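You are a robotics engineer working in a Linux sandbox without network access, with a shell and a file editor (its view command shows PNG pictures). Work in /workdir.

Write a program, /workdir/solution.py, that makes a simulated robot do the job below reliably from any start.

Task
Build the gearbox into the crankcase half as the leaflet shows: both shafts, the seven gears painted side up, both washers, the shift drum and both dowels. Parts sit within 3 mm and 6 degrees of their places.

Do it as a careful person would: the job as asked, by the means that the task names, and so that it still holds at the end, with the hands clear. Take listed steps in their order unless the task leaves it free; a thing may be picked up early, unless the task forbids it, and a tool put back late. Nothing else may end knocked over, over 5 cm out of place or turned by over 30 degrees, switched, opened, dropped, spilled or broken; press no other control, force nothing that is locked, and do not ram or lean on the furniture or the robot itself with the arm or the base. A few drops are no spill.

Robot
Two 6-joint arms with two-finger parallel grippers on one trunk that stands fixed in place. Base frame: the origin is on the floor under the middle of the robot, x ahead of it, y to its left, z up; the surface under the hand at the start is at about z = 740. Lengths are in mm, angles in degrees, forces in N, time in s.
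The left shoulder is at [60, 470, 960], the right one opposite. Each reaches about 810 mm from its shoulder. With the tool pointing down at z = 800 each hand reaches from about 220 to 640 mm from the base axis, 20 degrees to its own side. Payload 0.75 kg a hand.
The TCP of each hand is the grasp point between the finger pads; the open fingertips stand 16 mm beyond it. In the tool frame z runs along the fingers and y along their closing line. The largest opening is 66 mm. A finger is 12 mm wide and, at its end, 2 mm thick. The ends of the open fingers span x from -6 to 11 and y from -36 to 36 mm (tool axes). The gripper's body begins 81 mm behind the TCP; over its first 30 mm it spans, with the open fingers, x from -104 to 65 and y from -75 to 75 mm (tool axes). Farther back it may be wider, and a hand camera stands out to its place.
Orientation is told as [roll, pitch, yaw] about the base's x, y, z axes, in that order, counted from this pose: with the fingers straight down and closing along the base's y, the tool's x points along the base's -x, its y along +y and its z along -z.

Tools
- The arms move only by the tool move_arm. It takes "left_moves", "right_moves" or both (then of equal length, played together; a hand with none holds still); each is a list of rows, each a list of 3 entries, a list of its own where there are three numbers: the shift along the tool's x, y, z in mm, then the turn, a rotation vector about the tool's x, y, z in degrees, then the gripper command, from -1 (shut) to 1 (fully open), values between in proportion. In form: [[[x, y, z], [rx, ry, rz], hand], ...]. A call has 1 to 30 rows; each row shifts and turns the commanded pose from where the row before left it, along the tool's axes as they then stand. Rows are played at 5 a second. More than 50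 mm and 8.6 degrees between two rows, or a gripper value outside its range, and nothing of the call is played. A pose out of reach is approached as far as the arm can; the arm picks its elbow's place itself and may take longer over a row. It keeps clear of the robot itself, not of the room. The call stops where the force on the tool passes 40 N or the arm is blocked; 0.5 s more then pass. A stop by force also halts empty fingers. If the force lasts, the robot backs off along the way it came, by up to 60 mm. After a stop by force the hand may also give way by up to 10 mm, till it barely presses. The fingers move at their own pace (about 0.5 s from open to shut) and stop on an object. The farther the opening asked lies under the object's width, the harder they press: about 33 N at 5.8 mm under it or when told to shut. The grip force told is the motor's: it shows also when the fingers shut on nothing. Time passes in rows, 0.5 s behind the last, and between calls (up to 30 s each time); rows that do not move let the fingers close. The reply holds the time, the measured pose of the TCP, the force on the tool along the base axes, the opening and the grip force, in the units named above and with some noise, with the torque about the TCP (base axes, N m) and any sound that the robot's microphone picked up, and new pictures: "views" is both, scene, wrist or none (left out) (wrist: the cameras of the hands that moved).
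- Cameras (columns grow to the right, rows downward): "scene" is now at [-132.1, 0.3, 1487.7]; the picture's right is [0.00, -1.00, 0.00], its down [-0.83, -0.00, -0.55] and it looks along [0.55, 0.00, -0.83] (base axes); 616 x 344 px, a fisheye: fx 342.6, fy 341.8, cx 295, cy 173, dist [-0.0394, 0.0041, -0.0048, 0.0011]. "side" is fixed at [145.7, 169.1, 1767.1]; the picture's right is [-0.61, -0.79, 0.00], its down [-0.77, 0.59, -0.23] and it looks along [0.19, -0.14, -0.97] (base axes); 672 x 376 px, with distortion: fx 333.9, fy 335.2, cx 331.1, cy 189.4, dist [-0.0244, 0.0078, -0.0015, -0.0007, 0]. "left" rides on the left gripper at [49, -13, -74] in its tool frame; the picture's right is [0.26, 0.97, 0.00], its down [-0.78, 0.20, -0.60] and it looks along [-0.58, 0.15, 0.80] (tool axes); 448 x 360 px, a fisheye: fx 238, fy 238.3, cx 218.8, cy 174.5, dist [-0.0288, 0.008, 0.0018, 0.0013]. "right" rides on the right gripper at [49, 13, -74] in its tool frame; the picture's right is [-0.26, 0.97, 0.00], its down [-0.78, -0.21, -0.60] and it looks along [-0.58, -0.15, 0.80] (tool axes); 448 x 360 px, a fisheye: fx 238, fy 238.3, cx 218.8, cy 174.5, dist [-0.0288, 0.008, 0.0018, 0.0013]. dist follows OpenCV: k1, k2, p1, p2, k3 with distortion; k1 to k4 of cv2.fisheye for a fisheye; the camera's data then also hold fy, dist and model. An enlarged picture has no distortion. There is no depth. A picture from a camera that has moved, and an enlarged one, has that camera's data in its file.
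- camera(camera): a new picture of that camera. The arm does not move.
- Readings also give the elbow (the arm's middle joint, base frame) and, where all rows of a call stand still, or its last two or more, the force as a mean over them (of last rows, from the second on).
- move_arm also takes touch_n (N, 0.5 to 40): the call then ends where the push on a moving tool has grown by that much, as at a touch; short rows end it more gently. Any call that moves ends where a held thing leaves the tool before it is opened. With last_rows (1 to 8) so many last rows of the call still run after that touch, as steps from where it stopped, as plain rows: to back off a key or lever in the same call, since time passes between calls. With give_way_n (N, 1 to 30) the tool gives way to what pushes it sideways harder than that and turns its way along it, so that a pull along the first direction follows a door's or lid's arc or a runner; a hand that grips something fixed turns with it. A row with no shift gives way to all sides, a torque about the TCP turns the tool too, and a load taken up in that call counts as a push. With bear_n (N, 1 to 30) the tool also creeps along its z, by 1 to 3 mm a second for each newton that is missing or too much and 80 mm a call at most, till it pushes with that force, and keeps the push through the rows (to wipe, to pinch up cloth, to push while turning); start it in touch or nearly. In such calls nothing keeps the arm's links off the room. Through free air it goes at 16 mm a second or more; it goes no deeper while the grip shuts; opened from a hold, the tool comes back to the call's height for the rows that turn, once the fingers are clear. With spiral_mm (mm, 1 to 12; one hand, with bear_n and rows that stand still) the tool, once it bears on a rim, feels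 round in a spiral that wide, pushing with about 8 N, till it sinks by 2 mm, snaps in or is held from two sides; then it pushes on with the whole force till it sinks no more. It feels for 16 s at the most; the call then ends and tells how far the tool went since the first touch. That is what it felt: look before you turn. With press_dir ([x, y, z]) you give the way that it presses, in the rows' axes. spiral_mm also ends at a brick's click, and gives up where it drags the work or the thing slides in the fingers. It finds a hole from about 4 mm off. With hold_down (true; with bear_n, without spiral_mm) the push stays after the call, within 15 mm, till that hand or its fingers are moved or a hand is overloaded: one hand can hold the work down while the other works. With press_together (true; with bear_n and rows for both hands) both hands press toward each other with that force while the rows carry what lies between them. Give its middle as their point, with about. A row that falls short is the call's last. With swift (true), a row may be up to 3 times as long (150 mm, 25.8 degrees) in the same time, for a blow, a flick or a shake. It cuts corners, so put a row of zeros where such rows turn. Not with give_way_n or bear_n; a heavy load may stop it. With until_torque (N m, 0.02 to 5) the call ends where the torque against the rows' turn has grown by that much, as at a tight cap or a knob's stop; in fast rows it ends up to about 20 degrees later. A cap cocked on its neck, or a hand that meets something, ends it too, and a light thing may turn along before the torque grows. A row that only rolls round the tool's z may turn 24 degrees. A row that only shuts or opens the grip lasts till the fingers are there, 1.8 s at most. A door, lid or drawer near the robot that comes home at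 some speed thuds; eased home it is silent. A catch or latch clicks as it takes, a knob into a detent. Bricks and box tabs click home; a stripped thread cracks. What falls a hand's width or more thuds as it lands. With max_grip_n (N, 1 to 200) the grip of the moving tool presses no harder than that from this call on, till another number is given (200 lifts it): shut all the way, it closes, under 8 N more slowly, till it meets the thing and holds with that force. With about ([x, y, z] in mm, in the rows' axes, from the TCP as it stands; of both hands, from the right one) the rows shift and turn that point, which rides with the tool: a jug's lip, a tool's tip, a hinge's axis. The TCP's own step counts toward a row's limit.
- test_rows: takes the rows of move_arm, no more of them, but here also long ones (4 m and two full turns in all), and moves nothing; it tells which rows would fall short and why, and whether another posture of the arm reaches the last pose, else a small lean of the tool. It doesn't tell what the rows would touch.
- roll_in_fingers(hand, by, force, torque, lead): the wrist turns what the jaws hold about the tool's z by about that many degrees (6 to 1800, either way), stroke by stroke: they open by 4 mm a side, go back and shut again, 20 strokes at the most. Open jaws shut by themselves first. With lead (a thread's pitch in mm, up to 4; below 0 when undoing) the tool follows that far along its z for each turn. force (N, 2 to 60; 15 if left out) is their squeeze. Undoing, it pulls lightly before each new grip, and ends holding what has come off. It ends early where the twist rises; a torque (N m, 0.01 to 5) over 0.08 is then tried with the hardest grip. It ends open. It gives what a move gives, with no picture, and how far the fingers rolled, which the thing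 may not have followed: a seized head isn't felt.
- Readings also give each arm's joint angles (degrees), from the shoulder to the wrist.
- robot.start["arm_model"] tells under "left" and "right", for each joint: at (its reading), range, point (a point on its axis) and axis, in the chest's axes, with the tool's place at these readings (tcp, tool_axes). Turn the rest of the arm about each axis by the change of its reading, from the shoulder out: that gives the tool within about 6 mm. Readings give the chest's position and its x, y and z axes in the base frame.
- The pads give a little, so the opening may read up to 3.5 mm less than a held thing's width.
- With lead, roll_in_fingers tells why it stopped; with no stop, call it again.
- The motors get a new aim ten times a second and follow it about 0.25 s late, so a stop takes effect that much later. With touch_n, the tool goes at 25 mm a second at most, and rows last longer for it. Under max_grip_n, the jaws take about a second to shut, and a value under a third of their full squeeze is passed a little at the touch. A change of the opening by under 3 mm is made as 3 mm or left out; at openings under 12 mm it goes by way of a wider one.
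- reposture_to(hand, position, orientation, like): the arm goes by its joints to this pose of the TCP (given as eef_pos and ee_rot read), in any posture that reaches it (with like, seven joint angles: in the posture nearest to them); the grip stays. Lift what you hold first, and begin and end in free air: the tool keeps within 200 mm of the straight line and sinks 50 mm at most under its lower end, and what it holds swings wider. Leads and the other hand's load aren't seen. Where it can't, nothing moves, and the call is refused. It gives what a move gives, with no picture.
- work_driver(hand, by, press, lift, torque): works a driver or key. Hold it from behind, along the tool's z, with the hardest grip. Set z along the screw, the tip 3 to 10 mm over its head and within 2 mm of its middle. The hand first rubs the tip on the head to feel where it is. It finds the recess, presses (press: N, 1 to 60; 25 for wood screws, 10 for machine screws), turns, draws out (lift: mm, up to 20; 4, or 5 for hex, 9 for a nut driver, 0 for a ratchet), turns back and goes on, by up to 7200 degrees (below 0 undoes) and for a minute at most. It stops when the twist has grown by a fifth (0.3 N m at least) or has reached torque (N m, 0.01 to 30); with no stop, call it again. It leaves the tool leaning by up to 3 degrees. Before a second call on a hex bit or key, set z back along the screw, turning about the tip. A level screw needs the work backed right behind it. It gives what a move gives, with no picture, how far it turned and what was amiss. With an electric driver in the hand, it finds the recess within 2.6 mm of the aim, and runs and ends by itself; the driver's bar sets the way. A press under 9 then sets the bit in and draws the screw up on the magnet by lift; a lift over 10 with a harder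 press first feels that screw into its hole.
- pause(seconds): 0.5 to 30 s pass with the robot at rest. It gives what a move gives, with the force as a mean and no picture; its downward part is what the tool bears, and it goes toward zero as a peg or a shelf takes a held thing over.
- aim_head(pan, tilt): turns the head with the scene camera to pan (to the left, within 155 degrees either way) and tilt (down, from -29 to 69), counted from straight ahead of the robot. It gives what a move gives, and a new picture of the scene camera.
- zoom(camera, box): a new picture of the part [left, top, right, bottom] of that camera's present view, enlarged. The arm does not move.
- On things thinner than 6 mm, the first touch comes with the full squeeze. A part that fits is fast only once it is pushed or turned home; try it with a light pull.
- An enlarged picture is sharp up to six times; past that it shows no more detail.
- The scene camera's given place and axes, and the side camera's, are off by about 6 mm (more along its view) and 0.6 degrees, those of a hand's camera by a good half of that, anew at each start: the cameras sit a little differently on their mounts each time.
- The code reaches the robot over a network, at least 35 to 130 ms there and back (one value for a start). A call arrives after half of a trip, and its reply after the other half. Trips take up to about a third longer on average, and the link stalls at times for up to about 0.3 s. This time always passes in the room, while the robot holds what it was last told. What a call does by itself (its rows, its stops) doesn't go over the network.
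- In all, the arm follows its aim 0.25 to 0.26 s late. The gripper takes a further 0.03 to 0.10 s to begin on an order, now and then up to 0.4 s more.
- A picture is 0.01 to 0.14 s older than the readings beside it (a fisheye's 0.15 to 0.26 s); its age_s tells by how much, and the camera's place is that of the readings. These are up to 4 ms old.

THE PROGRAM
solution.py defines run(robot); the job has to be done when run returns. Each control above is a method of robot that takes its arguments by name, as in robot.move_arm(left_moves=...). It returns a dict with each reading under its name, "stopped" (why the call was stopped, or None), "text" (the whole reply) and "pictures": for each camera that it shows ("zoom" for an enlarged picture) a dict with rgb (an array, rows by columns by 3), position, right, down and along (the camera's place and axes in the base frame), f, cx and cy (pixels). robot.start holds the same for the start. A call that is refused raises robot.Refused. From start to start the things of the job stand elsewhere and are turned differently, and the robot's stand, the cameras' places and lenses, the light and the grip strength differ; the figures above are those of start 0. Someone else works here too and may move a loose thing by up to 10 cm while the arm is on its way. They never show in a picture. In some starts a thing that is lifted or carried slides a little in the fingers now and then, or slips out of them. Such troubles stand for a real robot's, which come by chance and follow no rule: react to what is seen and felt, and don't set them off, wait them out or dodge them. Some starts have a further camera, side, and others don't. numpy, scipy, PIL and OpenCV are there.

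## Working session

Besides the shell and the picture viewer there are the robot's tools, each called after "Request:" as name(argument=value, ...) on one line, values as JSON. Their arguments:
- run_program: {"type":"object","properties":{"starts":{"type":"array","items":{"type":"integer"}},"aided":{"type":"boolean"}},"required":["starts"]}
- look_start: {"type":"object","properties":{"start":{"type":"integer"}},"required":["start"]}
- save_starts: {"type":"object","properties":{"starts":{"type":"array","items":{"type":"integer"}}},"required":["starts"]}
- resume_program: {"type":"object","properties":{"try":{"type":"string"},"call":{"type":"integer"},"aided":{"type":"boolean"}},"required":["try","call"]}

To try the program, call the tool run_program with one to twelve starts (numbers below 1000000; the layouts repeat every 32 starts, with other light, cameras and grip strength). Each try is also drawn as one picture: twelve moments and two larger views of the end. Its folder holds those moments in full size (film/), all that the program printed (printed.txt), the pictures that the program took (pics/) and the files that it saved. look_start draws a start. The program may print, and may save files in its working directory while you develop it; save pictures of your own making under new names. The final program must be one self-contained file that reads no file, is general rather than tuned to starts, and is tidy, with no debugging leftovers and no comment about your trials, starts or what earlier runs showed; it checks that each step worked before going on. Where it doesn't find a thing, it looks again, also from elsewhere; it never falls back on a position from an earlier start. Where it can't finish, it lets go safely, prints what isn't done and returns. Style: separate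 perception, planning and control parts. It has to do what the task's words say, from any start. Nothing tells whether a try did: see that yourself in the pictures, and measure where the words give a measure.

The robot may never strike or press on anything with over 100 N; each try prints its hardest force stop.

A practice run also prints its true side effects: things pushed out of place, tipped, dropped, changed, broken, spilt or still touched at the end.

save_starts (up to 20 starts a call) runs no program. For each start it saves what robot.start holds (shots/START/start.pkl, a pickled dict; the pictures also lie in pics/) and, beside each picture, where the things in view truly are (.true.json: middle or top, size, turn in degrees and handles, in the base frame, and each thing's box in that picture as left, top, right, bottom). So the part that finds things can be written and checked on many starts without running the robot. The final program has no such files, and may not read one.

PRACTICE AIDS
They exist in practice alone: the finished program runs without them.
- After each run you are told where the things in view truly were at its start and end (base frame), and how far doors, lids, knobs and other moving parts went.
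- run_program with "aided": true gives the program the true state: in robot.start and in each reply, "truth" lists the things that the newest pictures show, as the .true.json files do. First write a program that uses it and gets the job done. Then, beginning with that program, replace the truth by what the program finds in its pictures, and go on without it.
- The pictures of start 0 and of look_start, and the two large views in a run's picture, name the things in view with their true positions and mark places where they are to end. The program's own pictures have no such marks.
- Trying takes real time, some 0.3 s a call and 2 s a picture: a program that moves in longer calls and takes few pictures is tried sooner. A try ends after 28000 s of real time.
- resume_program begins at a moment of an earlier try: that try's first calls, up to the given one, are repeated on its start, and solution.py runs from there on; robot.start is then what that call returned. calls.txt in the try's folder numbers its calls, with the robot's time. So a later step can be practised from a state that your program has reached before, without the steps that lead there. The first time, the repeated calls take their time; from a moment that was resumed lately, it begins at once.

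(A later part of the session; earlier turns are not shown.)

```bash
cd /workdir; cat src/40_planning.py src/50_control.py
```

```text
# ======================================================================================
# Planning
# ======================================================================================

HOVER = 40.0
TRAVEL_Z = 845.0  # above any loose part
CARRY_Z = 815.0  # above the small ones and the crankcase
STEEPEST = 2.0
PARKED = np.array([-15.0, -28.0, 120.0, 0.0, 88.0, 0.0])
TILTS = (0, 7, -7, 14, -14, 20, -20, 26, -26, 32, -32, 38, 44, -40, 50, -48, 56, -56)
CROWDING = {0: 6.0, 1.5: 2.0, 3: 0.8, 6: 0.25, 10: 0.08, 18: 0.0}  # cost of each clearance


@dataclass
class Grasp:
    """A way to hold a part: its pose in the tool's frame, its width there, and how bad it is."""
    shape: Shape
    held: Pose
    width: float
    cost: float = 0.0


@dataclass
class Stance:
    """A pose of the tool at a part, the opening to come or go with, and how bad they are."""
    model: ArmModel
    grasp: Grasp
    tool: Pose
    opening: float
    cost: float


@dataclass
class Carry:
    """A plan to take a part up and to leave it in a seat."""
    take: Stance
    leave: Stance
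    seat: Seat

    @property
    def cost(self):
        return self.take.grasp.cost + self.take.cost + self.leave.cost


def cost_of(option):
    return option.cost if option else np.inf


def in_hand(height, tilt):
    """A part's pose in the tool's frame, pinched at this height with the tool at this tilt to it."""
    R = tool_turn(0, tilt).T
    return Pose(PINCH - R[:, 2] * height, R)


def tip_depth(tilt):
    """How far the lowest corner of a fingertip lies under the pinch."""
    return (FINGERTIP - PINCH[2]) * math.cos(tilt * RAD) + 5.8 * abs(math.sin(tilt * RAD))


def grasps(shape):
    for tilt in TILTS + ((90, -90) if shape.length > 50 else ()):
        for rank, (height, width) in enumerate(shape.grips):
            held = in_hand(max(height, tip_depth(tilt) + (0.0 if shape is WASHER else 1.2)), tilt)
            if shape is WASHER:
                held = held.shifted([np.clip(tilt / 5, -3, 3), 0, 0])
            if not shape.contains(held.local(HOUSING_POINTS), 6).any():
                yield Grasp(shape, held, width, 0.2 * rank + (tilt / 20) ** 2 * (shape is WASHER))


def gripper_clearance(relief, tool, width):
    points = gripper_points(width)
    return relief.clearance(tool.apply(points), np.clip((FINGERTIP - 6 - points[:, 2]) / 40, 0, 1))


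def strain(q):
    """A cost that grows towards the joints' limits."""
    room = np.minimum(q - JOINT_LOW, JOINT_HIGH - q)
    stretched = max(0, 52 - q[2]) / 22
    return float((np.maximum(0, 1 - room / 14) ** 2).sum() * 0.6 + stretched**2 + (q[3] / 90) ** 2 + (q[5] / 300) ** 2)


def best_stance(model, relief, pose, grasp, rise, gaps, near=None):
    """The best way for an arm to be at a part that has this pose and is held like this.

    The tool must also reach `rise` higher. gaps are the openings to try, on each side.
    near is a pose of the tool that it should not turn far from."""
    level = np.cross(UP, pose.axis)
    level = pose.R.T @ (level if norm(level) > 0.05 else [0, 1, 0])
    closing = grasp.held.R[1]
    pose = pose @ Pose(R=about_z((math.atan2(level[1], level[0]) - math.atan2(closing[1], closing[0])) / RAD))
    options = []
    for spin in range(0, 360, 10):
        tool = pose @ Pose(R=about_z(spin)) @ grasp.held.inverse()
        lean, roll = math.acos(np.clip(-tool.axis[2], -1, 1)) / RAD, abs(tool.R[2, 1])
        if lean > 63 or roll > 0.35:
            continue
        postures = [model.joints(tool.raised(height)) for height in (0, rise)]
        if all(within_limits(q, 2) for q in postures):
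            detour = min(1, norm(near.change_to(tool)[3:]) / 30) if near else 0
            options.append((np.mean([strain(q) for q in postures]) + 8 * roll + (lean / 34) ** 2 + detour, spin, tool))
    best = None
    for cost, _, tool in sorted(options):
        for rank, gap in enumerate(gaps):
            if cost + 0.4 * rank < cost_of(best):
                opening = min(OPEN, grasp.width + 2 * gap)
                total = cost + 0.4 * rank + CROWDING.get(gripper_clearance(relief, tool, opening), np.inf)
                if total < cost_of(best):
                    best = Stance(model, grasp, tool, opening, total)
    return best


def height_over_pinch(pose, grasp):
    """How far a part that has this pose and is held like this stands above the pinch."""
    return max(0, pose.apply(grasp.shape.hull)[:, 2].max() - pose.apply(grasp.held.local(PINCH))[2])


def pick_stance(model, relief, pose, grasp, near=None):
    """Like best_stance, for taking a part up. A washer on the mat needs level fingertips."""
    stance = best_stance(model, relief, pose, grasp, height_over_pinch(pose, grasp) + HOVER, (7, 3.5), near)
    if stance and grasp.shape is WASHER and pose.p[2] < MAT_Z + 2:
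        stance.cost += (angle_between(stance.tool.axis, -UP) / 5) ** 2
    return stance


def seat_stance(model, relief, seat, grasp, near=None):
    """Like best_stance, for leaving a part in a seat.

    A gear or washer may be let go of on its way down the shaft, and a washer may go on at a slant."""
    drops = [drop for drop in (0, 4, 10, 20, 35, 50) if drop == 0 or seat.carrier and drop <= seat.depth - 10]
    slants = (0, 7, -7, 14, -14) if grasp.shape is WASHER else (0,)
    best = None
    for extra, drop, slant in sorted((d / 20 + (s / 12) ** 2, d, s) for d in drops for s in slants):
        if extra < cost_of(best):
            slanted = Grasp(grasp.shape, Pose(grasp.held.p, about_y(slant) @ grasp.held.R), grasp.width)
            stance = best_stance(model, relief, seat.pose.raised(drop), slanted, seat.depth - drop + 25, (3,), near)
            if cost_of(stance) + extra < cost_of(best):
                best = Stance(model, grasp, stance.tool, stance.opening, stance.cost + extra)
    return best


def ranked(stances):
    return sorted(filter(None, stances), key=lambda stance: stance.cost + stance.grasp.cost)


def cheapest(stances, complete, limit=np.inf):
    """The cheapest carry, under a limit, that complete(stance) makes of one of these ranked stances."""
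    best = None
    for stance in stances:
        if stance.cost + stance.grasp.cost < min(limit, cost_of(best)):
            carry = complete(stance)
            if carry.take and carry.leave and carry.cost < min(limit, cost_of(best)):
                best = carry
    return best


def spare_seats(relief, shape, pose):
    """Free places where a part that has this pose can be put down, the nearest to the case first."""
    lying = abs(pose.axis[2]) < 0.5
    if shape.length > 50 and not lying:
        return [hole for hole in RACK_HOLES[shape] if relief.height(hole.pose.p, 6) <= RACK_Z + 0.1]
    room = 22 + (shape.length / 2 if lying else shape.radius)
    places = grid(np.arange(MAT[0] + room + 10, 200, 30), np.arange(-300, MAT[3] - room - 10, 35), [MAT_Z])
    around = np.vstack([circle(24) * radius for radius in np.arange(0, room - 5, 12)])
    places = places[(relief.height(places[:, None] + around, 10) <= MAT_Z).all(1)]
    seats = []
    for place in sorted(places, key=lambda place: norm(place - CASE_MIDDLE)):
        for R in leanings([90], 45) if lying else UPRIGHT:
            origin = place - R @ shape.middle * [1, 1, 0] - UP * (shape.hull @ R[2]).min()
            seats.append(Seat(Pose(origin, R), origin[2]))
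    return seats


def plan_carry(models, relief, shape, pose, seat):
    """The next carry on a part's way to its seat: straight there, or to where another grasp can take over."""
    options = [(model, grasp) for model in models for grasp in grasps(shape)]
    leaves = ranked(seat_stance(model, relief, seat, grasp) for model, grasp in options)

    def onward(start, limit):
        return cheapest(leaves, lambda s: Carry(pick_stance(s.model, relief, start, s.grasp), s, seat), limit)

    best = onward(pose, np.inf)
    if not leaves or cost_of(best) < leaves[0].cost + 2.5:
        return best
    takes = ranked(pick_stance(model, relief, pose, grasp) for model, grasp in options)
    total = cost_of(best) - 1.5
    for spare in spare_seats(relief, shape, pose) if takes else []:
        if total < takes[0].cost + leaves[0].cost + 0.8:
            break
        second = onward(spare.pose, min(total - takes[0].cost, leaves[0].cost + 4))
        first = second and cheapest(takes, lambda s: Carry(s, seat_stance(s.model, relief, spare, s.grasp), spare),
                                    min(total - second.cost, takes[0].cost + 4))
        if first:
            best, total = first, first.cost + second.cost
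    return best


def straight(model, start, end, step=20.0):
    """Postures along a straight line of the tool, without the first; None if one is out of reach."""
    change = start.change_to(end)
    count = int(max(norm(change[:3]) / step, norm(change[3:]) / 5)) + 1
    postures = [model.joints(start.towards(end, (k + 1) / count)) for k in range(count)]
    return postures if all(within_limits(q, -4) for q in postures) else None


def lifted(model, tool, level):
    """The tool's pose at a height of at least `level`, drawn in as far as reach demands."""
    inward = unit((model.foot.p - tool.p) * [1, 1, 0])
    for retreat in range(0, 130, 10):
        pose = tool.raised(max(0, level - tool.p[2])).shifted(inward * retreat)
        if within_limits(model.joints(pose), -4):
            return pose
    return None


def route(model, relief, q_start, q_end, points, loaded):
    """Postures that take the tool up, across and down, clear of everything; None if there are none.

    points are those of the gripper and of what it holds, in the tool's frame. A loaded hand
    stays as low as it can, so that nothing falls far."""
    def least_height(pose):
        placed = pose.apply(points)
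        floor = np.maximum(relief.height(placed, 18) + 18, CARRY_Z if loaded else TRAVEL_Z)
        return pose.p[2] + (floor - placed[:, 2]).max()

    count = int(np.abs((q_end - q_start) * [1, 1, 1, 0.4, 0.4, 0.25]).max() / 1.5) + 2
    way = [model.tool(q) for q in np.linspace(q_start, q_end, count)]
    start, end = way[0], way[-1]
    places = np.array([pose.p[:2] for pose in way])
    ramps = norm(places[:, None] - places, axis=2) * STEEPEST
    heights = np.array([pose.p[2] for pose in way])
    if loaded:
        heights[1:-1] = 0
    across = way
    for _ in range(5):
        heights = (np.maximum(heights, [least_height(pose) for pose in across]) - ramps).max(1)
        across = [lifted(model, pose.raised(min(0, z - pose.p[2])), z) for pose, z in zip(way, heights)]
        if None in across:
            return None
        if all(pose.p[2] > least_height(pose) - 1 for pose in across):
            up, down = straight(model, start, across[0], 30), straight(model, end, across[-1], 30)
            if up is None or down is None:
                return None
            postures = [q_start, *up, *(model.joints(pose) for pose in across), *down[::-1], q_end]
            return thinned(postures)[1:]
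    return None


def thinned(postures):
    """These postures without those that lie on the way between the others anyhow."""
    offsets = (np.array(postures) - postures[0]) * [1, 1, 1, 0.4, 0.4, 0.15]
    shares = np.clip(offsets @ offsets[-1] / (offsets[-1] @ offsets[-1] + 1e-9), 0, 1)
    strays = norm(offsets - shares[:, None] * offsets[-1], axis=1)
    worst = int(strays.argmax())
    if strays[worst] < 0.25:
        return [postures[0], postures[-1]]
    return thinned(postures[:worst + 1])[:-1] + thinned(postures[worst:])


def viewpoints(model, relief, target, distance, seed):
    """Postures from which the hand's camera sees the target from about this far, with their slant."""
    rng, points = np.random.default_rng(seed), gripper_points(OPEN)[::7]
    for _ in range(500):
        gaze = unit(circle(360)[rng.integers(360)] * rng.uniform(0, 1) - UP)
        R = swing(-UP, gaze) @ about_z(rng.uniform(0, 360)) @ FINGERS_DOWN @ about_y(rng.uniform(5, 20))
        tool = Pose(target - gaze * distance * rng.uniform(0.8, 1.2) - R @ model.mount.p, R)
        q = model.joints(tool)
        if within_limits(q, 5) and abs(q[3]) < 70:
            placed = tool.apply(points)
            if (placed[:, 2] - 40 > relief.height(placed, 18)).all():
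                yield q, angle_between(gaze, -UP)


def survey_posture(model, relief, q_now):
    """The posture near at hand from which a picture of the crankcase tells most about the arm."""
    def gain(q):
        H = model.sensitivity(q) / model.SCATTER[:, None]
        return np.linalg.slogdet(np.eye(6) + H @ model.covariance @ H.T)[1] - np.abs(q - q_now).max() / 200

    postures = [q for q, _ in viewpoints(model, relief, CASE_MIDDLE, 260, len(model.sightings))]
    return max((q for q in postures if model.tool(q).p[2] > 925), key=gain)


def lookout(model, relief, target, distance, seed=0):
    """The best posture for a look down on the target, and its cost."""
    options = [((slant / 20) ** 2 + strain(q), q) for q, slant in viewpoints(model, relief, target, distance, seed)]
    return min(options, key=lambda option: option[0], default=(np.inf, None))


# ======================================================================================
# Control
# ======================================================================================

class Trouble(Exception):
    """A step did not work out."""


class Halted(Trouble):
    """The robot ended a move before its last row."""


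class Lost(Trouble):
    """The part is not where it should be."""


class Arm:
    """One arm. It brings the true tool where it is wanted, though the joints are soft and stick.

    A joint rests at its command less a lead: its sag, its friction against the way it moves,
    and a bias, which is measured in free air."""
    SAG = np.array([0, 1.1, 0.57, 3.3, 2.5, 0])
    FRICTION = np.array([0.14, 0.42, 0.24, 0.12, 0.15, 0.16])
    FRICTION_BY_LOAD = np.array([0, 0.45, 0, 0, 0, 0])

    def __init__(self, robot, hand):
        self.robot, self.hand = robot, hand
        self.take(robot.start)
        self.command, self.bias, self.side = self.q, np.zeros(6), np.zeros(6)
        self.opening = OPEN
        self.held_width, self.payload = None, 0.0
        self.balance = np.ones(3)
        self.stated_mount = self.reading.inverse() @ stated_pose(robot.start["pictures"][hand])
        self.model = ArmModel(hand, Pose(), self.stated_mount)

    def take(self, reply):
        R = Rotation.from_euler("xyz", reply[self.hand + "_ee_rot"], degrees=True).as_matrix()
        self.reading = Pose(reply[self.hand + "_eef_pos"], R @ FINGERS_DOWN)
        self.q = inverse(self.hand, self.reading)
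        self.angles = list(reply[self.hand + "_joint angles"])
        self.width = reply[self.hand + "_width"]
        self.force = np.array(reply[self.hand + "_wrist_force"])

    @property
    def tool(self):
        return self.model.tool(self.q)

    def lead(self, q, side):
        tool, axes, pivots = forward(self.hand, q)
        load = np.zeros(6)
        for place, weight, borne_by in [(pivots[2], 1.0, 2), (pivots[4], 1.0, 4), (tool.along(-90), 1.2, 6)]:
            load[:borne_by] += weight / 1000 * (np.cross(UP, place - pivots) * axes).sum(1)[:borne_by]
        burden = self.payload * (np.cross(UP, tool.p - pivots) * axes).sum(1) * RAD / JOINT_STIFFNESS
        return self.bias - self.SAG * load - burden + side * (self.FRICTION + self.FRICTION_BY_LOAD * np.abs(load))

    def anchor(self):
        """Makes the present pose the commanded one, for where the robot has chosen its own."""
        self.take(self.robot.pause(seconds=0.5))
        turn_angles = Rotation.from_matrix(self.reading.R @ FINGERS_DOWN).as_euler("xyz", degrees=True)
        self.command, self.side, self.bias = self.q, np.zeros(6), np.zeros(6)
        try:
            self.take(self.robot.reposture_to(hand=self.hand, position=self.reading.p.tolist(),
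                                              orientation=turn_angles.tolist(), like=self.angles))
        except self.robot.Refused:
            pass

    def play_rows(self, steps, **options):
        grip = float(np.clip(2 * self.opening / OPEN - 1, -1, 1))
        rows = [[step.p.tolist(), turn_vector(step.R).tolist(), grip] for step in steps]
        reply = self.robot.move_arm(**{self.hand + "_moves": rows}, **options)
        self.take(reply)
        return reply

    def check_hold(self):
        if self.held_width is not None and self.width < min(self.held_width - 5, self.held_width / 2):
            self.held_width, self.payload = None, 0.0
            raise Lost("it left the fingers")

    def send(self, commands, **options):
        """Commands these postures, one row each."""
        for first in range(0, len(commands), 30):
            batch = commands[first:first + 30]
            poses = [forward(self.hand, q)[0] for q in [self.command] + batch]
            reply = self.play_rows([a.inverse() @ b for a, b in zip(poses, poses[1:])], **options)
            self.command = batch[-1]
            if reply["stopped"] or "out of reach" in reply["text"]:
                self.anchor()
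                self.check_hold()
                raise Halted(reply["stopped"] or "a pose was out of reach")
            self.check_hold()

    def rows_between(self, start, end, pace):
        """Postures from one to another that lie near enough together to be rows."""
        count = 1
        while True:
            postures = np.linspace(start, end, count + 1)
            poses = [forward(self.hand, q)[0] for q in postures]
            steps = np.array([a.change_to(b) for a, b in zip(poses, poses[1:])])
            excess = max(norm(steps[:, :3], axis=1).max() / pace, norm(steps[:, 3:], axis=1).max() / 8)
            if excess <= 1:
                return list(postures[1:])
            count = max(count + 1, int(count * excess))

    def follow(self, postures, pace=40.0, still=0, push=None):
        """Goes through these postures. Without a push on the commands it is taken to be in free air."""
        commands, before = [self.command], self.q
        extra = np.zeros(6) if push is None else push
        if np.abs(postures[-1] - self.q).max() > 15:
            self.bias *= 0.3
        for q in postures:
            side = np.clip((q - before) / 0.04, -1, 1)
            if abs(side[1] - self.side[1]) > 0.7 and abs(side[1]) == 1:
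                commands += self.rows_between(commands[-1], before + self.lead(before, side) + extra, 40)
            commands += self.rows_between(commands[-1], q + self.lead(q, side) + extra, pace)
            before, self.side = q, side
        self.send(commands[1:] + commands[-1:] * still)
        if push is None:
            self.bias += 0.55 * np.abs(self.side) * np.clip(before - self.q, -1, 1)

    def correction(self, aim, point, height_matters, leeway, trifle=0.0):
        """The joints' change that brings a point of the tool to where the aim has it.

        A turn within the leeway is left. The shoulder sticks most, so it is not raised by a
        trifle; the other joints make up for it."""
        tool = self.tool
        miss = np.concatenate([aim.apply(point) - tool.apply(point), turn_vector(aim.R @ tool.R.T)])
        miss[3:] *= np.clip(1 - leeway / (norm(miss[3:]) + 1e-6), 0, 1)
        weights = np.array([10, 10, height_matters, 2.5, 2.5, 1.0])
        J = self.model.jacobian(self.q, tool.apply(point)) * weights[:, None]
        damping = np.full(6, 0.3)
        move = np.linalg.solve(J.T @ J + np.diag(damping), J.T @ (miss * weights))
        if -trifle < move[1] < trifle / 3:
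            damping[1] = 1e6
            move = np.linalg.solve(J.T @ J + np.diag(damping), J.T @ (miss * weights))
        return move

    def miss(self, aim, point):
        return aim.apply(point) - self.tool.apply(point)

    def settle(self, aim, point, sideways, height, rounds=5):
        """Brings a point of the tool to where the aim has it, in free air."""
        for _ in range(rounds):
            miss = self.miss(aim, point)
            if norm(miss[:2]) < sideways and abs(miss[2]) < height and angle_between(aim.axis, self.tool.axis) < 1.0:
                break
            self.follow([self.q + self.correction(aim, point, 1.5 / height, 0.4, 0.4)], pace=25)

    def slide(self, aim, point, step, force, near=0.7, play=0.0):
        """Takes a point of the tool straight up or down till it is near the aim, a step at a time.

        A sideways miss within the play is left, so that a hole or a shaft can guide the part.
        It gives up where it is stuck and pushes with this force. Returns the height that is left."""
        way, push, stuck = np.sign(self.miss(aim, point)[2]), 0.0, 0
        for _ in range(60):
            miss = self.miss(aim, point)
            left, pressure = way * miss[2], -way * (self.force[2] + self.payload)
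            if left < near or (stuck > 1 and pressure > force) or pressure > force + 8 or stuck > 7:
                break
            rise = self.model.jacobian(self.q, self.tool.apply(point))[2]
            yielding = (rise**2 / JOINT_STIFFNESS).sum()
            stride = min(left, step, yielding * (4 if pressure > force - 2 else 16))
            excused = miss * [1, 1, 0] * min(1, play / (norm(miss[:2]) + 1e-6))
            goal = aim.raised(-way * (left - stride)).shifted(-excused)
            self.follow([self.q + self.correction(goal, point, 6, 1.2)], 8, push=way * push * rise / JOINT_STIFFNESS)
            lag = stride - (left - way * self.miss(aim, point)[2])
            stuck = stuck + 1 if lag > 0.6 * stride else 0
            push = max(-1.0, push + 0.6 * lag / yielding + 0.8 * (stuck > 1))
        return way * self.miss(aim, point)[2]

    def feel_in(self, width, force):
        """Lets the robot bear down and feel round for a hole."""
        reply = self.play_rows([Pose()], bear_n=force, spiral_mm=width, press_dir=(-UP @ self.tool.R).tolist())
        trace("felt", self.tool.p, [line for line in reply["text"].split("\n") if not line.startswith(("left", "right", "chest", "head"))])
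        self.anchor()
        trace("anchored", self.tool.p)
        self.check_hold()

    def ease(self):
        """Takes the push off."""
        self.follow([self.q], push=np.zeros(6))

    def go_straight(self, goal, pace=25.0):
        postures = straight(self.model, self.tool, goal, 12)
        if postures is None:
            raise Trouble("the way is out of reach")
        self.follow(postures, pace)

    def rise(self, height):
        self.go_straight(lifted(self.model, self.tool, self.tool.p[2] + height) or self.tool)

    def grip(self, opening, force=200):
        self.opening, self.held_width, self.payload = opening, None, 0.0
        self.send([self.command] * 2, max_grip_n=force)

    def picture(self, box=None):
        """A view from the hand's camera, placed by the arm's model."""
        if box is None:
            picture = self.robot.camera(camera=self.hand)["pictures"][self.hand]
        else:
            picture = self.robot.zoom(camera=self.hand, box=box)["pictures"]["zoom"]
        self.reading = stated_pose(picture) @ self.stated_mount.inverse()
        self.q = inverse(self.hand, self.reading)
        return View(picture, self.model.camera(self.q), self.balance)
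```

```bash
cd /workdir; cat src/60_job.py; cat dev/rec.py dev/base.py dev/mk.sh
```

```text
# ======================================================================================
# The job: looking round the workplace, and fitting the parts
# ======================================================================================

class Workplace:
    """The arms, the bench and the parts. It moves the arms about and keeps track of the parts."""

    def __init__(self, robot):
        self.robot = robot
        self.arms = {hand: Arm(robot, hand) for hand in SIDES}
        self.parts = gearbox()
        self.working = None
        self.bench = self.scene = self.scene_balance = None

    def relief(self, without=None):
        return self.bench.with_parts([part for part in self.parts if part is not without])

    def missing(self):
        return [part for part in self.parts if part.pose is None]

    def set_up(self):
        """Finds the crankcase, the leaflet and the parts, and learns where the arms truly are."""
        for arm in self.arms.values():
            arm.anchor()
            arm.follow([PARKED])
        base = self.find_bench()
        for arm in self.arms.values():
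            arm.model = ArmModel(arm.hand, base, arm.stated_mount)
        unseen = self.scan_scene(self.mat_places(), False)
        for arm in self.arms.values():
            self.calibrate(arm)
        self.comb(unseen, 6, False)
        self.comb(self.mat_places(), 10, True)

    def find_bench(self):
        """Places the scene camera and the fixed things. Returns the base frame in the bench frame."""
        for pan, tilt in ((0, 52), (8, 46), (-8, 58)):
            picture = self.robot.aim_head(pan=pan, tilt=tilt)["pictures"]["scene"]
            base = find_case(View(picture, stated_pose(picture))).pose.inverse()
            self.scene = View(picture, base @ stated_pose(picture))
            zoomed = self.robot.zoom(camera="scene", box=box_round(self.scene, CASE_EDGES.points, 60))
            close = View(zoomed["pictures"]["zoom"], self.scene.pose)
            fit = locate_camera([close], stiffness(10, 10, 15, 0.7, 0.7, 0.7))
            trace("case", fit.matched, fit.expected, base.inverse().p)
            if fit.share > 0.5:
                self.scene.pose = close.pose = fit.pose
                self.scene_balance = white_balance(close)
                self.bench = Relief.of_bench(base)
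                self.scene.blockers = [self.bench]
                leaflet = find_leaflet(self.scene)
                trace("leaflet", leaflet.share, leaflet.pose.p, leaflet.pose.R[:, 0])
                self.bench.add_leaflet(leaflet.pose)
                return base
        raise Trouble("the crankcase is not to be seen")

    def calibrate(self, arm):
        self.use(arm)
        for _ in range(12):
            self.travel(arm, survey_posture(arm.model, self.relief(), arm.q))
            view = self.look(arm)
            if len(arm.model.sightings) >= 7:
                arm.balance = arm.balance * white_balance(view)
                return
        raise Trouble(f"the {arm.hand} hand's camera does not find the crankcase")

    def use(self, arm):
        """Parks the arm that has been working, unless it is this one."""
        if self.working not in (None, arm):
            self.travel(self.working, PARKED)
        if arm and arm is not self.working:
            arm.anchor()
        self.working = arm

    def travel(self, arm, q, part=None, held=None):
        points = gripper_points(arm.width)[::3]
        if part:
            points = np.vstack([points, held.apply(part.shape.hull)])
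        postures = route(arm.model, self.relief(without=part), arm.q, q, points, bool(part))
        if postures is None:
            raise Trouble("there is no free way")
        arm.follow(postures, pace=15 if part else 45, still=2)

    def look(self, arm, part=None):
        """A picture from the hand's camera. Where the crankcase shows in it, the arm learns from it."""
        view = arm.picture()
        view.blockers = [Fingers(arm.tool, arm.width), *self.parts]
        doubt = arm.model.doubt(arm.q)
        loose = stiffness(20, 20, 20, 5, 5, 5)
        if np.sqrt(np.diag(doubt)[3:]).max() > 0.4:
            fit = search_camera(view, loose)
        else:
            fit = locate_camera([view], np.linalg.inv(doubt))
            guess, view.pose = view.pose, fit.pose
            fit = locate_camera([view], loose, (2, 1.5))
            view.pose = guess
        trace("look", arm.hand, fit.matched, fit.expected, view.pose.change_to(fit.pose))
        if fit.matched > 50 and fit.share > 0.5:
            arm.model.learn(arm.q, fit)
        view.pose = arm.model.camera(arm.q)
        view.blockers = [Fingers(arm.tool, arm.width), self.bench, *(p for p in self.parts if p is not part)]
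        return view

    def close_up(self, arm, view, points):
        points = points[view.framed(points)]
        if len(points) == 0:
            return view
        close = arm.picture(box_round(view, points, 40))
        close.blockers = view.blockers
        return close

    def mat_places(self):
        """Places all over the mat, at the height of a small part."""
        places = grid(np.arange(*MAT[:2], 10), np.arange(*MAT[2:], 10), [0])
        places[:, 2] = self.bench.height(places) + 12
        return places[places[:, 2] < RACK_Z + 14]

    def identify(self, views, wanted, tumbled):
        """Gives the missing parts the poses in which these views show them."""
        for shape in (MAIN_SHAFT, COUNTERSHAFT, *GEARS.values(), DRUM, WASHER, DOWEL):
            parts = [part for part in self.missing() if part.shape is shape]
            if parts:
                poses = identify(views, self.bench, self.parts, shape, wanted, tumbled)[:len(parts)]
                for part, pose in zip(parts, poses):
                    part.pose = pose
                    trace("found", part.name, pose.p, pose.axis)

    def low_places(self, places):
        return self.bench.height(places, -2) < RACK_Z + 2

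    def scan_scene(self, places, tumbled):
        """Looks for the missing parts with the scene camera. Returns the places that it cannot see."""
        self.use(None)
        views = []
        for corner in grid([-213, -10], [-360, -141, 79], [MAT_Z]):
            box = box_round(self.scene, corner + grid([0, 205], [0, 219], [0, 50]), 40)
            picture = self.robot.zoom(camera="scene", box=box)["pictures"]["zoom"]
            views.append(View(picture, self.scene.pose, self.scene_balance, [self.bench, *self.parts]))
        self.identify(views, self.low_places, tumbled)
        return places[~np.any([view.sees(places - UP * 10) for view in views], 0)]

    def comb(self, places, looks, tumbled, wanted=None):
        """Looks at these places with the hands' cameras, till no part is missing."""
        for seed in range(looks):
            if not self.missing() or len(places) == 0:
                return
            near = norm(places[:, None, :2] - places[:, :2], axis=2) < 85
            near = near[near.sum(1).argmax()]
            target = places[near].mean(0)
            options = [(*lookout(arm.model, self.relief(), target, 250, seed), arm) for arm in self.arms.values()]
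            _, q, arm = min(options, key=lambda option: option[0] + (option[2] is not self.working))
            trace("comb", target, len(places), near.sum(), _, arm.hand)
            if q is None:
                places = places[~near]
                continue
            self.use(arm)
            self.travel(arm, q)
            close = self.close_up(arm, self.look(arm), target + circle(12) * 105)
            self.identify([close], wanted or self.low_places, tumbled)
            places = places[~close.sees(places)]

    def find_again(self, part, last_seen):
        """Looks for a part that is not where it was: near there first, and then everywhere."""
        def nearby(places):
            return (norm(places[:, :2] - last_seen[:2], axis=1) < 125) & (self.bench.height(places, -2) < RIM_Z + 1)

        places = grid(np.arange(*MAT[:2], 10), np.arange(*MAT[2:], 10), [0])
        places[:, 2] = self.bench.height(places) + 12
        self.comb(places[nearby(places)], 4, True, nearby)
        if part.pose is None:
            self.comb(self.scan_scene(self.mat_places(), True), 6, True)
        self.comb(self.mat_places(), 10, True)
        if part.pose is None:
            raise Trouble("it is nowhere to be seen")

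    def measure(self, arm, part):
        """Measures a loose part from close by. Tells whether it is there."""
        view = self.look(arm, part)
        first = measure_resting([view], part.shape, part.pose, 12)
        close = self.close_up(arm, view, first.pose.apply(part.shape.hull))
        fit = measure_resting([close], part.shape, first.pose, 1.5)
        trace("measure", part.name, first.matched, first.expected, fit.matched, fit.expected, round(likeness(close, part.shape, fit.pose), 2), fit.pose.p, fit.pose.axis, "moved", fit.pose.p - part.pose.p)
        show(part, close, fit.pose)
        if fit.share > 0.33:
            part.pose = fit.pose
        return fit.share > 0.33

    def measure_held(self, arm, part, held):
        """The pose in the tool's frame of the part that the arm holds; None if it cannot be made out."""
        shape, part.pose = part.shape, arm.tool @ held
        view = self.look(arm, part)
        tool, guess = arm.tool, arm.tool @ held
        rough = measure_held(view, shape, tool, guess, slid_poses(view, shape, tool, guess, 9, range(-36, 37, 12))).pose
        close = self.close_up(arm, view, np.vstack([guess.apply(shape.hull), rough.apply(shape.hull)]))
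        starts = [start for pose in (guess, rough) for start in slid_poses(close, shape, tool, pose, 2.5)]
        fit = measure_held(close, shape, tool, guess, starts)
        if fit.share > 0.5:
            off_middle = tool.local(fit.pose.along(fit.pose.local(tool.apply(PINCH))[2]))[1]
            arm.model.fingers = arm.model.fingers.shifted([0, 0.6 * off_middle, 0])
        now = arm.tool.inverse() @ fit.pose
        trace("held", part.name, fit.matched, fit.expected, "shift", now.p - held.p, "turn", turn_vector(swing(held.axis, now.axis)), "w", arm.width)
        show(part, close, fit.pose, tool=tool, guess=guess, width=arm.width, balance=arm.balance)
        return now if fit.share > 0.25 else None

    def measure_seated(self, arm, part, seat):
        """Measures a part that was left in this seat. Tells whether it is there."""
        view = self.look(arm, part)
        close = self.close_up(arm, view, seat.pose.apply(part.shape.hull))
        fit = measure_seated([close], part.shape, seat)
        trace("seated", part.name, fit.matched, fit.expected, round(likeness(close, part.shape, fit.pose), 2), fit.pose.p - seat.pose.p, fit.pose.axis)
        show(part, close, fit.pose)
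        part.pose = fit.pose
        return fit.share > 0.25


class Fitter:
    """Takes the parts up and fits them, one after the other."""
    ATTEMPTS = 8

    def __init__(self, workplace):
        self.place = workplace
        self.parts = workplace.parts

    def plan(self, part):
        """The next carry for this part. Of two like parts, the handier one is taken."""
        models = [arm.model for arm in self.place.arms.values()]
        twins = [p for p in self.parts if p.shape is part.shape and p.pose is not None and not p.fitted]
        plans = [(plan_carry(models, self.place.relief(without=p), p.shape, p.pose, part.seat), p) for p in twins]
        carry, twin = min(plans, key=lambda plan: cost_of(plan[0]) + 3 * bool(plan[0] and plan[0].seat is not part.seat))
        if carry is None:
            raise Trouble("there is no way to take it")
        part.pose, twin.pose = twin.pose, part.pose
        trace("plan", part.name, carry.take.model.hand, round(carry.take.cost, 1), round(carry.leave.cost, 1), "lean", round(angle_between(carry.take.tool.axis, -UP)), round(angle_between(carry.leave.tool.axis, -UP)), "" if carry.seat is part.seat else ("via", carry.seat.pose.p))
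        return carry

    def approach(self, arm, part, stance):
        """Brings the open hand over the part and measures it there. Returns the stance that suits it then."""
        arm.opening = OPEN
        for _ in range(3):
            over = stance.tool.raised(height_over_pinch(part.pose, stance.grasp) + HOVER)
            self.place.travel(arm, arm.model.joints(over))
            if not self.place.measure(arm, part):
                raise Lost("it is not where it was seen")
            planned = stance.tool
            stance = pick_stance(arm.model, self.place.relief(without=part), part.pose, stance.grasp, planned)
            if stance is None:
                raise Trouble("it cannot be taken as planned")
            if norm(planned.change_to(stance.tool)[3:]) < 15:
                break
        return stance

    def take(self, arm, part, stance):
        """Grips the part and draws it out of what it stands in. Returns the grasp that came of it."""
        stance = self.approach(arm, part, stance)
        aim, grasp, top = stance.tool, stance.grasp, height_over_pinch(part.pose, stance.grasp)
        arm.opening = stance.opening
        arm.settle(aim.raised(top + 16), PINCH, 1.8, 6)
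        if top > 12:
            arm.go_straight(aim.raised(10))
        arm.settle(aim.raised(6), PINCH, 0.9, 4)
        if part.shape is WASHER:
            left = arm.slide(aim.raised(-4), PINCH, 2.5, 6.5, 0.9) - 4
            arm.ease()
        else:
            left = arm.slide(aim, PINCH, 4, 6, 0.9)
        trace("at part", round(left, 1), arm.miss(aim, PINCH), arm.force)
        if left > 4:
            raise Lost("the fingers met something on their way down")
        arm.grip(0)
        trace("gripped", arm.width, arm.miss(aim, PINCH), arm.force)
        if not -4 < arm.width - grasp.width < 1.5:
            arm.grip(stance.opening)
            raise Lost("the fingers did not close on it")
        arm.held_width, arm.payload = arm.width, part.shape.weight
        height = grasp.held.local(PINCH)[2]
        middle, axis = arm.tool.local(part.pose.along(height)), unit(part.pose.axis @ arm.tool.R * [1, 0, 1])
        held = Pose(middle * [1, 0, 1] - axis * height, swing(grasp.held.axis, axis) @ grasp.held.R)
        sunk = self.place.bench.height(part.pose.p) - part.pose.p[2]
        if sunk > 5:
            arm.slide(arm.tool.raised(sunk + 1), held.p, 6, 22, 1.5, 0.5)
        return Grasp(part.shape, held, grasp.width)

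    def bring(self, arm, part, grasp, stance, seat):
        """Carries the part over the seat and measures how it sits in the fingers.

        Returns the stance that suits that."""
        relief = self.place.relief(without=part)
        if seat.carrier:
            top = seat.carrier.pose.along(seat.carrier.shape.length)
            seat = Seat(Pose((*top[:2], seat.pose.p[2])), seat.mouth, seat.carrier)
        for attempt in range(3):
            over = stance.tool.raised(seat.mouth - (stance.tool @ grasp.held).p[2] + 22 + 12 * (attempt == 2))
            self.place.travel(arm, arm.model.joints(over), part, grasp.held)
            held = self.place.measure_held(arm, part, grasp.held)
            if held is None:
                continue
            grasp.held = held
            planned, stance = stance.tool, seat_stance(arm.model, relief, seat, grasp, stance.tool)
            if stance is None:
                raise Trouble("it sits badly in the fingers")
            trace("replanned", round(stance.cost, 1), planned.change_to(stance.tool))
            if norm(planned.change_to(stance.tool)[3:]) < 8 or attempt == 2:
                return stance
        raise Trouble("it cannot be made out in the fingers")

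    def insert(self, arm, stance, seat):
        """Lowers the part into its seat."""
        aim, foot = stance.tool, stance.grasp.held.p
        depth = seat.mouth - aim.apply(foot)[2]
        arm.settle(aim.raised(depth + 11), foot, 2.0, 5)
        if seat.depth == 0:
            arm.settle(aim.raised(5), foot, 3, 3)
            arm.slide(aim.raised(-2), foot, 2.5, 7, 0.9, 1.5)
        else:
            arm.slide(aim.raised(depth + 3), foot, 3, 8, 1.5)
            arm.settle(aim.raised(depth + 3), foot, 1.0 if seat.carrier else 0.7, 3, 3)
            trace("over mouth", arm.miss(aim.raised(depth), foot))
            inside = aim.raised(max(0, depth - 6))
            left = arm.slide(inside, foot, 3, 7, 1.5, 0.4)
            trace("entered", round(left, 1), arm.miss(aim, foot), arm.force)
            if left > 2.5:
                arm.feel_in(3, 6)
                if arm.miss(inside, foot)[2] < -2.5:
                    raise Trouble("it does not find its way in")
            left = arm.slide(aim, foot, 12 if seat.carrier else 4, 11, 2 if seat.carrier else 1, 0.7)
            trace("down", round(left, 1), arm.miss(aim, foot), arm.force)
            if left > max(3.5, depth - 8):
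                raise Trouble("it does not go in")
        if arm.force[2] + arm.payload > 7:
            arm.ease()

    def let_go(self, arm, part, stance, seat):
        """Opens the hand, draws it off, and looks whether the part has stayed in its seat."""
        arm.grip(stance.opening)
        part.pose = seat.pose
        top = max(seat.mouth, seat.pose.apply(part.shape.hull)[:, 2].max())
        arm.rise(top - arm.tool.apply(PINCH)[2] + 25)
        arm.grip(OPEN)
        if seat is not part.seat:
            return
        if not self.place.measure_seated(arm, part, seat):
            raise Lost("it is not in its seat")
        part.fitted = part.pose.p[2] < seat.pose.p[2] + 3

    def carry(self, part, plan):
        arm = self.place.arms[plan.take.model.hand]
        self.place.use(arm)
        grasp = self.take(arm, part, plan.take)
        stance = plan.leave
        for tries_left in (2, 1, 0):
            try:
                stance = self.bring(arm, part, grasp, stance, plan.seat)
                self.insert(arm, stance, plan.seat)
                break
            except Trouble as trouble:
                trace("TROUBLE holding", trouble)
                if arm.held_width is None:
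                    raise
                arm.rise(15)
                if not tries_left:
                    self.set_aside(arm, part, grasp)
                    raise
        self.let_go(arm, part, stance, plan.seat)

    def set_aside(self, arm, part, grasp):
        """Puts the part that the arm holds down in a free place."""
        relief = self.place.relief(without=part)
        options = [(seat_stance(arm.model, relief, seat, grasp), seat)
                   for seat in spare_seats(relief, part.shape, arm.tool @ grasp.held)[:60]]
        stance, seat = min(options, key=lambda option: cost_of(option[0]), default=(None, None))
        if stance:
            stance = self.bring(arm, part, grasp, stance, seat)
            self.insert(arm, stance, seat)
            self.let_go(arm, part, stance, seat)

    def withdraw(self):
        """Takes the working hand up and away after a step that failed."""
        arm = self.place.working
        if arm:
            if arm.opening == 0:
                arm.grip(min(OPEN, arm.width + 8))
            arm.rise(max(20, TRAVEL_Z + FINGERTIP - arm.tool.p[2]))
            arm.grip(OPEN)

    def install(self, part):
        """Tries till the part is seen in its seat. Tells whether it is."""
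        last_seen = CASE_MIDDLE
        for _ in range(self.ATTEMPTS):
            try:
                if part.pose is None:
                    self.place.find_again(part, last_seen)
                self.carry(part, self.plan(part))
            except Trouble as trouble:
                print(f"{part.name}: {trouble}")
                trace("TROUBLE", part.name, trouble)
                arm = self.place.working
                if isinstance(trouble, (Lost, Halted)) and arm:
                    last_seen, part.pose = arm.tool.p, None
                self.withdraw()
            if part.fitted:
                return True
        return False


def main(robot):
    workplace = Workplace(robot)
    try:
        workplace.set_up()
        fitter = Fitter(workplace)
        for part in workplace.parts:
            if not fitter.install(part):
                break
        workplace.use(None)
    except Trouble as trouble:
        print(f"Stopped: {trouble}")
    undone = [part.name for part in workplace.parts if not part.fitted]
    print("Not fitted: " + ", ".join(undone) if undone else "The gearbox is built.")
# ---- development only: records all calls, so that a try can be replayed offline ----
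import pickle as _pickle, time as _time, traceback as _tb
np.set_printoptions(linewidth=200, suppress=True, precision=2)
_TRACE = open('trace.txt', 'w')
def _strip(r):
    r = dict(r)
    r['pictures'] = {n: {k: v for k, v in p.items() if k != 'rgb'} for n, p in r.get('pictures', {}).items()}
    return r
class Recorder:
    def __init__(s, robot):
        s._r = robot; s.start = robot.start; s.Refused = robot.Refused
        s.log = [('start', {}, _strip(robot.start))]; s.notes = []; s.truth = {}; s.t0 = _time.time()
        s._truth(robot.start)
    def _truth(s, r):
        if r.get('truth'): s.truth = r['truth']
    def __getattr__(s, name):
        def call(**k):
            try: r = getattr(s._r, name)(**k)
            except s.Refused as e:
                s.log.append((name, k, {'refused': str(e)})); trace('REFUSED', name, e); raise
            s.log.append((name, k, _strip(r))); s._truth(r)
            if r.get('stopped'): trace('STOPPED', r['stopped'])
            return r
        return call
    def note(s, *a): s.notes.append((len(s.log) - 1,) + a)
    def save(s): _pickle.dump((s.log, s.notes), open('log.pkl', 'wb'))
REC = None
def trace(*a):
    print(f'{len(REC.log)-1:4d}', *a, file=_TRACE); _TRACE.flush()
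def run(robot):
    global REC
    REC = Recorder(robot)
    try: main(REC)
    except Exception: print(_tb.format_exc()[-1500:]); trace(_tb.format_exc())
    finally: REC.save(); print('calls', len(REC.log), 'real', round(_time.time() - REC.t0), 'cpu', round(_time.process_time()))
def show(part, view, pose, **k):
    k = {a: (b.p, b.R) if isinstance(b, Pose) else b for a, b in k.items()}
    REC.note('fit', part.name, view.pose.p, view.pose.R, pose.p, pose.R, k, view.project(visible_edges(part.shape, view, pose).points))
def true_poses(job, truth):
    T = {t['name']: np.array(t['centre']) for t in truth}
    O = T['main shaft'] * [1,1,0] + [-85.0, 188.8, 0]
    left = list(truth)
    for part in job.parts:
        key = {'gear': part.name.replace(' gear', ' marked gear'), 'washer': 'thrust washer', 'dowel': 'case dowel'}.get(part.name.split()[-1], part.name)
        c = [t for t in left if t['name'] == key]
        if not c: trace('no truth', part.name); continue
        t = max(c, key=lambda t: t['centre'][1]); left.remove(t)
        part.pose = Pose([*(np.array(t['centre']) - O)[:2], t['foot_top_z'][0]])
    return O
_follow = Arm.follow
def follow(s, postures, *a, **k):
    try: _follow(s, postures, *a, **k)
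    finally: trace('    move', len(postures), s.tool.p, 'miss', s.model.tool(postures[-1]).p - s.tool.p, 'F', s.force, 'lead', s.command - s.q, 'w', s.width)
Arm.follow = follow
#!/bin/bash
cd /workdir; cat src/*.py dev/rec.py "$@" > solution.py; python3 -m py_compile solution.py && python3 -m pyflakes solution.py 2>/dev/null | head
```

```bash
cd /workdir; cat dev/h10.py dev/h1.py dev/sub.py dev/p4.py dev/layouts.py dev/t.sh dev/off.py
```

```text
exec(open('/workdir/dev/h1.py').read())
from multiprocessing import Pool
def one(h):
    v,part,tool,g=case(h); sh=part.shape; rng=np.random.default_rng(h['i'])
    plain=View(picture(LOGS[h['run']],h['i']-1),v.pose,h['balance'],v.blockers)
    f0=measure_held(v,sh,tool,g,slid_poses(v,sh,tool,g,2.5)); out=[]
    for k in range(6 if sh in (DOWEL,DRUM) else 2):
        grip=Pose(tool.apply(PINCH),tool.R); ch=Pose([rng.uniform(-4,4),0,rng.uniform(-7,7)],about_y(rng.uniform(-20,20)))
        g=grip@ch@grip.inverse()@f0.pose
        rough=measure_held(plain,sh,tool,g,slid_poses(plain,sh,tool,g,9,range(-36,37,12)))
        f=measure_held(v,sh,tool,g,[s for p in (g,rough.pose) for s in slid_poses(v,sh,tool,p,2.5)])
        out.append((part.name.split()[-1],norm(f.pose.p-f0.pose.p),angle_between(f.pose.axis,f0.pose.axis),f.share,f0.share))
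    return out
with Pool(2) as P: R=sum(P.map(one,[h for h in H if h['i'] not in (512,516,520,523,478,578,581,476,501,518) and re.search(sys.argv[1],h['name'])]),[])
for n in sorted({r[0] for r in R}):
    A=np.array([r[1:] for r in R if r[0]==n]); bad=(A[:,0]>2)|(A[:,1]>5); print(n,len(A),'bad',bad.sum(),A[bad][:8].round(2).tolist())
exec(open('/workdir/dev/fd.py').read())
H=pickle.load(open('/workdir/dev/held.pkl','rb')); LOGS={}
def case(h):
    if h['run'] not in LOGS: LOGS[h['run']]=load('/workdir/runs/'+h['run'])[0]
    parts=gearbox()
    for p,q in zip(parts,h['parts']): p.pose=None if q is None else Pose(*q)
    part=[p for p in parts if p.name==h['name']][0]; tool=Pose(*h['tool'])
    v=View(picture(LOGS[h['run']],h['i']),Pose(*h['view']),h['balance'],[Fingers(tool,h['width'])]+[p for p in parts if p is not part])
    return v,part,tool,Pose(*h['guess'])
def pic(v,shape,poses,S=400):
    s=S/max(v.size); im=np.clip(cv2.resize((np.maximum(v.rgb,0)/255)**0.7*255,None,fx=s,fy=s,interpolation=cv2.INTER_CUBIC),0,255).astype(np.uint8)
    for pose,c in zip(poses,[(255,0,255),(0,255,0)]):
        for x,y in v.project(visible_edges(shape,v,pose).points): cv2.circle(im,(int(round((x+.5)*s-.5)),int(round((y+.5)*s-.5))),1,c,-1)
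    return im
def sub(f,a,b,n=1):
    f='/workdir/src/'+f if '/' not in f else f
    s=open(f).read(); assert a in s,(f,a); open(f,'w').write(s.replace(a,b) if n==0 else s.replace(a,b,n))
def cut(f,start,end,new):
    """replaces from start up to (not including) end"""
    f='/workdir/src/'+f; s=open(f).read(); i=s.index(start); j=s.index(end,i+1) if end else len(s)
    open(f,'w').write(s[:i]+new+s[j:])
exec(open('/workdir/dev/layouts.py').read())
from multiprocessing import Pool
def one(i):
    O,bench,parts,models=layout(i); out=[]; t0=time.time()
    for part in parts:
        if part.pose is None: out.append(part.name+' ?'); part.pose=part.seat.pose; continue
        txt=''
        for leg in range(3):
            relief=bench.with_parts([p for p in parts if p is not part]); t1=time.time()
            c=plan_carry(models,relief,part.shape,part.pose,part.seat)
            if c is None: txt+=' NONE'; break
            if c.seat is not part.seat or leg or c.cost>2.5:
                txt+=f" {c.take.model.hand[0]}{angle_between(c.take.tool.axis,-UP):.0f}/{angle_between(c.leave.tool.axis,-UP):.0f} {c.take.cost:.1f}+{c.leave.cost:.1f}"+('' if c.seat is part.seat else f" via {c.seat.pose.p[:2].round()} ({time.time()-t1:.0f}s)")
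            part.pose=c.seat.pose
            if c.seat is part.seat: break
        part.pose=part.seat.pose
        if txt: out.append(part.name.replace(' gear','').replace("shaft's",'')+txt)
    return f'{i} ({time.time()-t0:.0f}s): '+' | '.join(out)
with Pool(2) as P:
    for l in P.imap(one,[int(a) for a in sys.argv[1:]] or range(32)): print(l,flush=True)
exec(open('/workdir/dev/fd.py').read())
def layout(i):
    T={}
    for f in glob.glob(f'/workdir/shots/{i}/pics/*.true.json'):
        for t in json.load(open(f))['things']: T[(t['name'],tuple(t['centre']))]=t
    if os.path.isdir(f'/workdir/runs/015_start{i}'):
        T={(t['name'],tuple(t['centre'])):t for t in [n for n in load(f'/workdir/runs/015_start{i}')[1] if n[1]=='truth'][0][2]}
    T=list(T.values()); N={t['name']:np.array(t['centre']) for t in T}
    O=N['main shaft']*[1,1,0]+[-85,188.8,0] if 'main shaft' in N else N['countershaft']*[1,1,0]+[-35,238.8,0]
    base=Pose(-O); bench=Relief.of_bench(base)
    lf=([t for t in T if 'leaflet' in t['name']]+[dict(yaw=-90,centre=O+[265,0,0])])[0]; R=about_z(lf['yaw']+90); bench.add_leaflet(Pose((np.array(lf['centre'])-O-R@[93,0,0])*[1,1,0],R))
    parts=gearbox(); left=list(T)
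    for part in parts:
        key={'gear':part.name.replace(' gear',' marked gear'),'washer':'thrust washer','dowel':'case dowel'}.get(part.name.split()[-1],part.name)
        c=[t for t in left if t['name']==key]
        if not c: continue
        t=max(c,key=lambda t:t['centre'][1]); left.remove(t); m=np.array(t['centre'])-O
        if t['tilt']<3: part.pose=Pose([*m[:2],t['foot_top_z'][0]])
        else:
            opts=[R for R in leanings([t['tilt']],10) if lowered(bench,part.shape,R,m[None])[1][0]]
            R=min(opts,key=lambda R:abs(lowered(bench,part.shape,R,m[None])[0][0,2]+R[2]@part.shape.middle-m[2])) if opts else about_y(t['tilt'])
            if part.shape is DRUM: R={4:about_z(-90),12:about_z(-7),25:about_z(200),14:about_z(90)}[i]@about_y(t['tilt'])
            part.pose=Pose(m-R@part.shape.middle,R)
    models=[ArmModel(h,base,Pose([49,-13*SIDES[h],-74])) for h in SIDES]
    return O,bench,parts,models
#!/bin/bash
# t.sh run start [lo hi]
awk -v lo=${3:-0} -v hi=${4:-99999} '$1+0>=lo && $1+0<=hi' /workdir/runs/$1_start$2/trace.txt | grep -v "  move" | grep -v " look " | cut -c1-${W:-190}
"""offline helpers"""
import glob,pickle,os,re,sys,json
import numpy as np, cv2
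np.set_printoptions(linewidth=200,suppress=True,precision=2)
def source(pat='src/*.py'): return ''.join(open(f).read() for f in sorted(glob.glob('/workdir/'+pat)))
class Pic(dict):
    def __missing__(s,k):
        if k=='rgb': return cv2.imread(s['file'])[:,:,::-1].copy()
        raise KeyError(k)
def load(run):
    d=glob.glob(f'/workdir/runs/{run}*')[0] if not os.path.isdir(run) else run
    log,notes=pickle.load(open(d+'/log.pkl','rb'))
    files={}
    for f in sorted(glob.glob(d+'/pics/*.png'),key=lambda f:int(os.path.basename(f).split('_')[0])):
        files.setdefault(os.path.basename(f)[:-4].split('_')[1],[]).append(f)
    for n,k,r in log:
        for name in list(r.get('pictures',{})):
            r['pictures'][name]=Pic(r['pictures'][name],file=files[name].pop(0) if files.get(name) else None)
    return log,notes
def picture(log,i): return list(log[i][2]['pictures'].values())[0]
def montage(ims,cols,out,labels=None):
    H=max(i.shape[0] for i in ims);W=max(i.shape[1] for i in ims); rows=(len(ims)+cols-1)//cols
    M=np.zeros((rows*H,cols*W,3),np.uint8)
    for k,i in enumerate(ims):
        i=np.ascontiguousarray(i)
        if labels is not None: cv2.putText(i,str(labels[k]),(3,14),0,0.5,(255,255,0),1)
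        M[k//cols*H:k//cols*H+i.shape[0],k%cols*W:k%cols*W+i.shape[1]]=i
    cv2.imwrite('/workdir/view/'+out,M[:,:,::-1])
```

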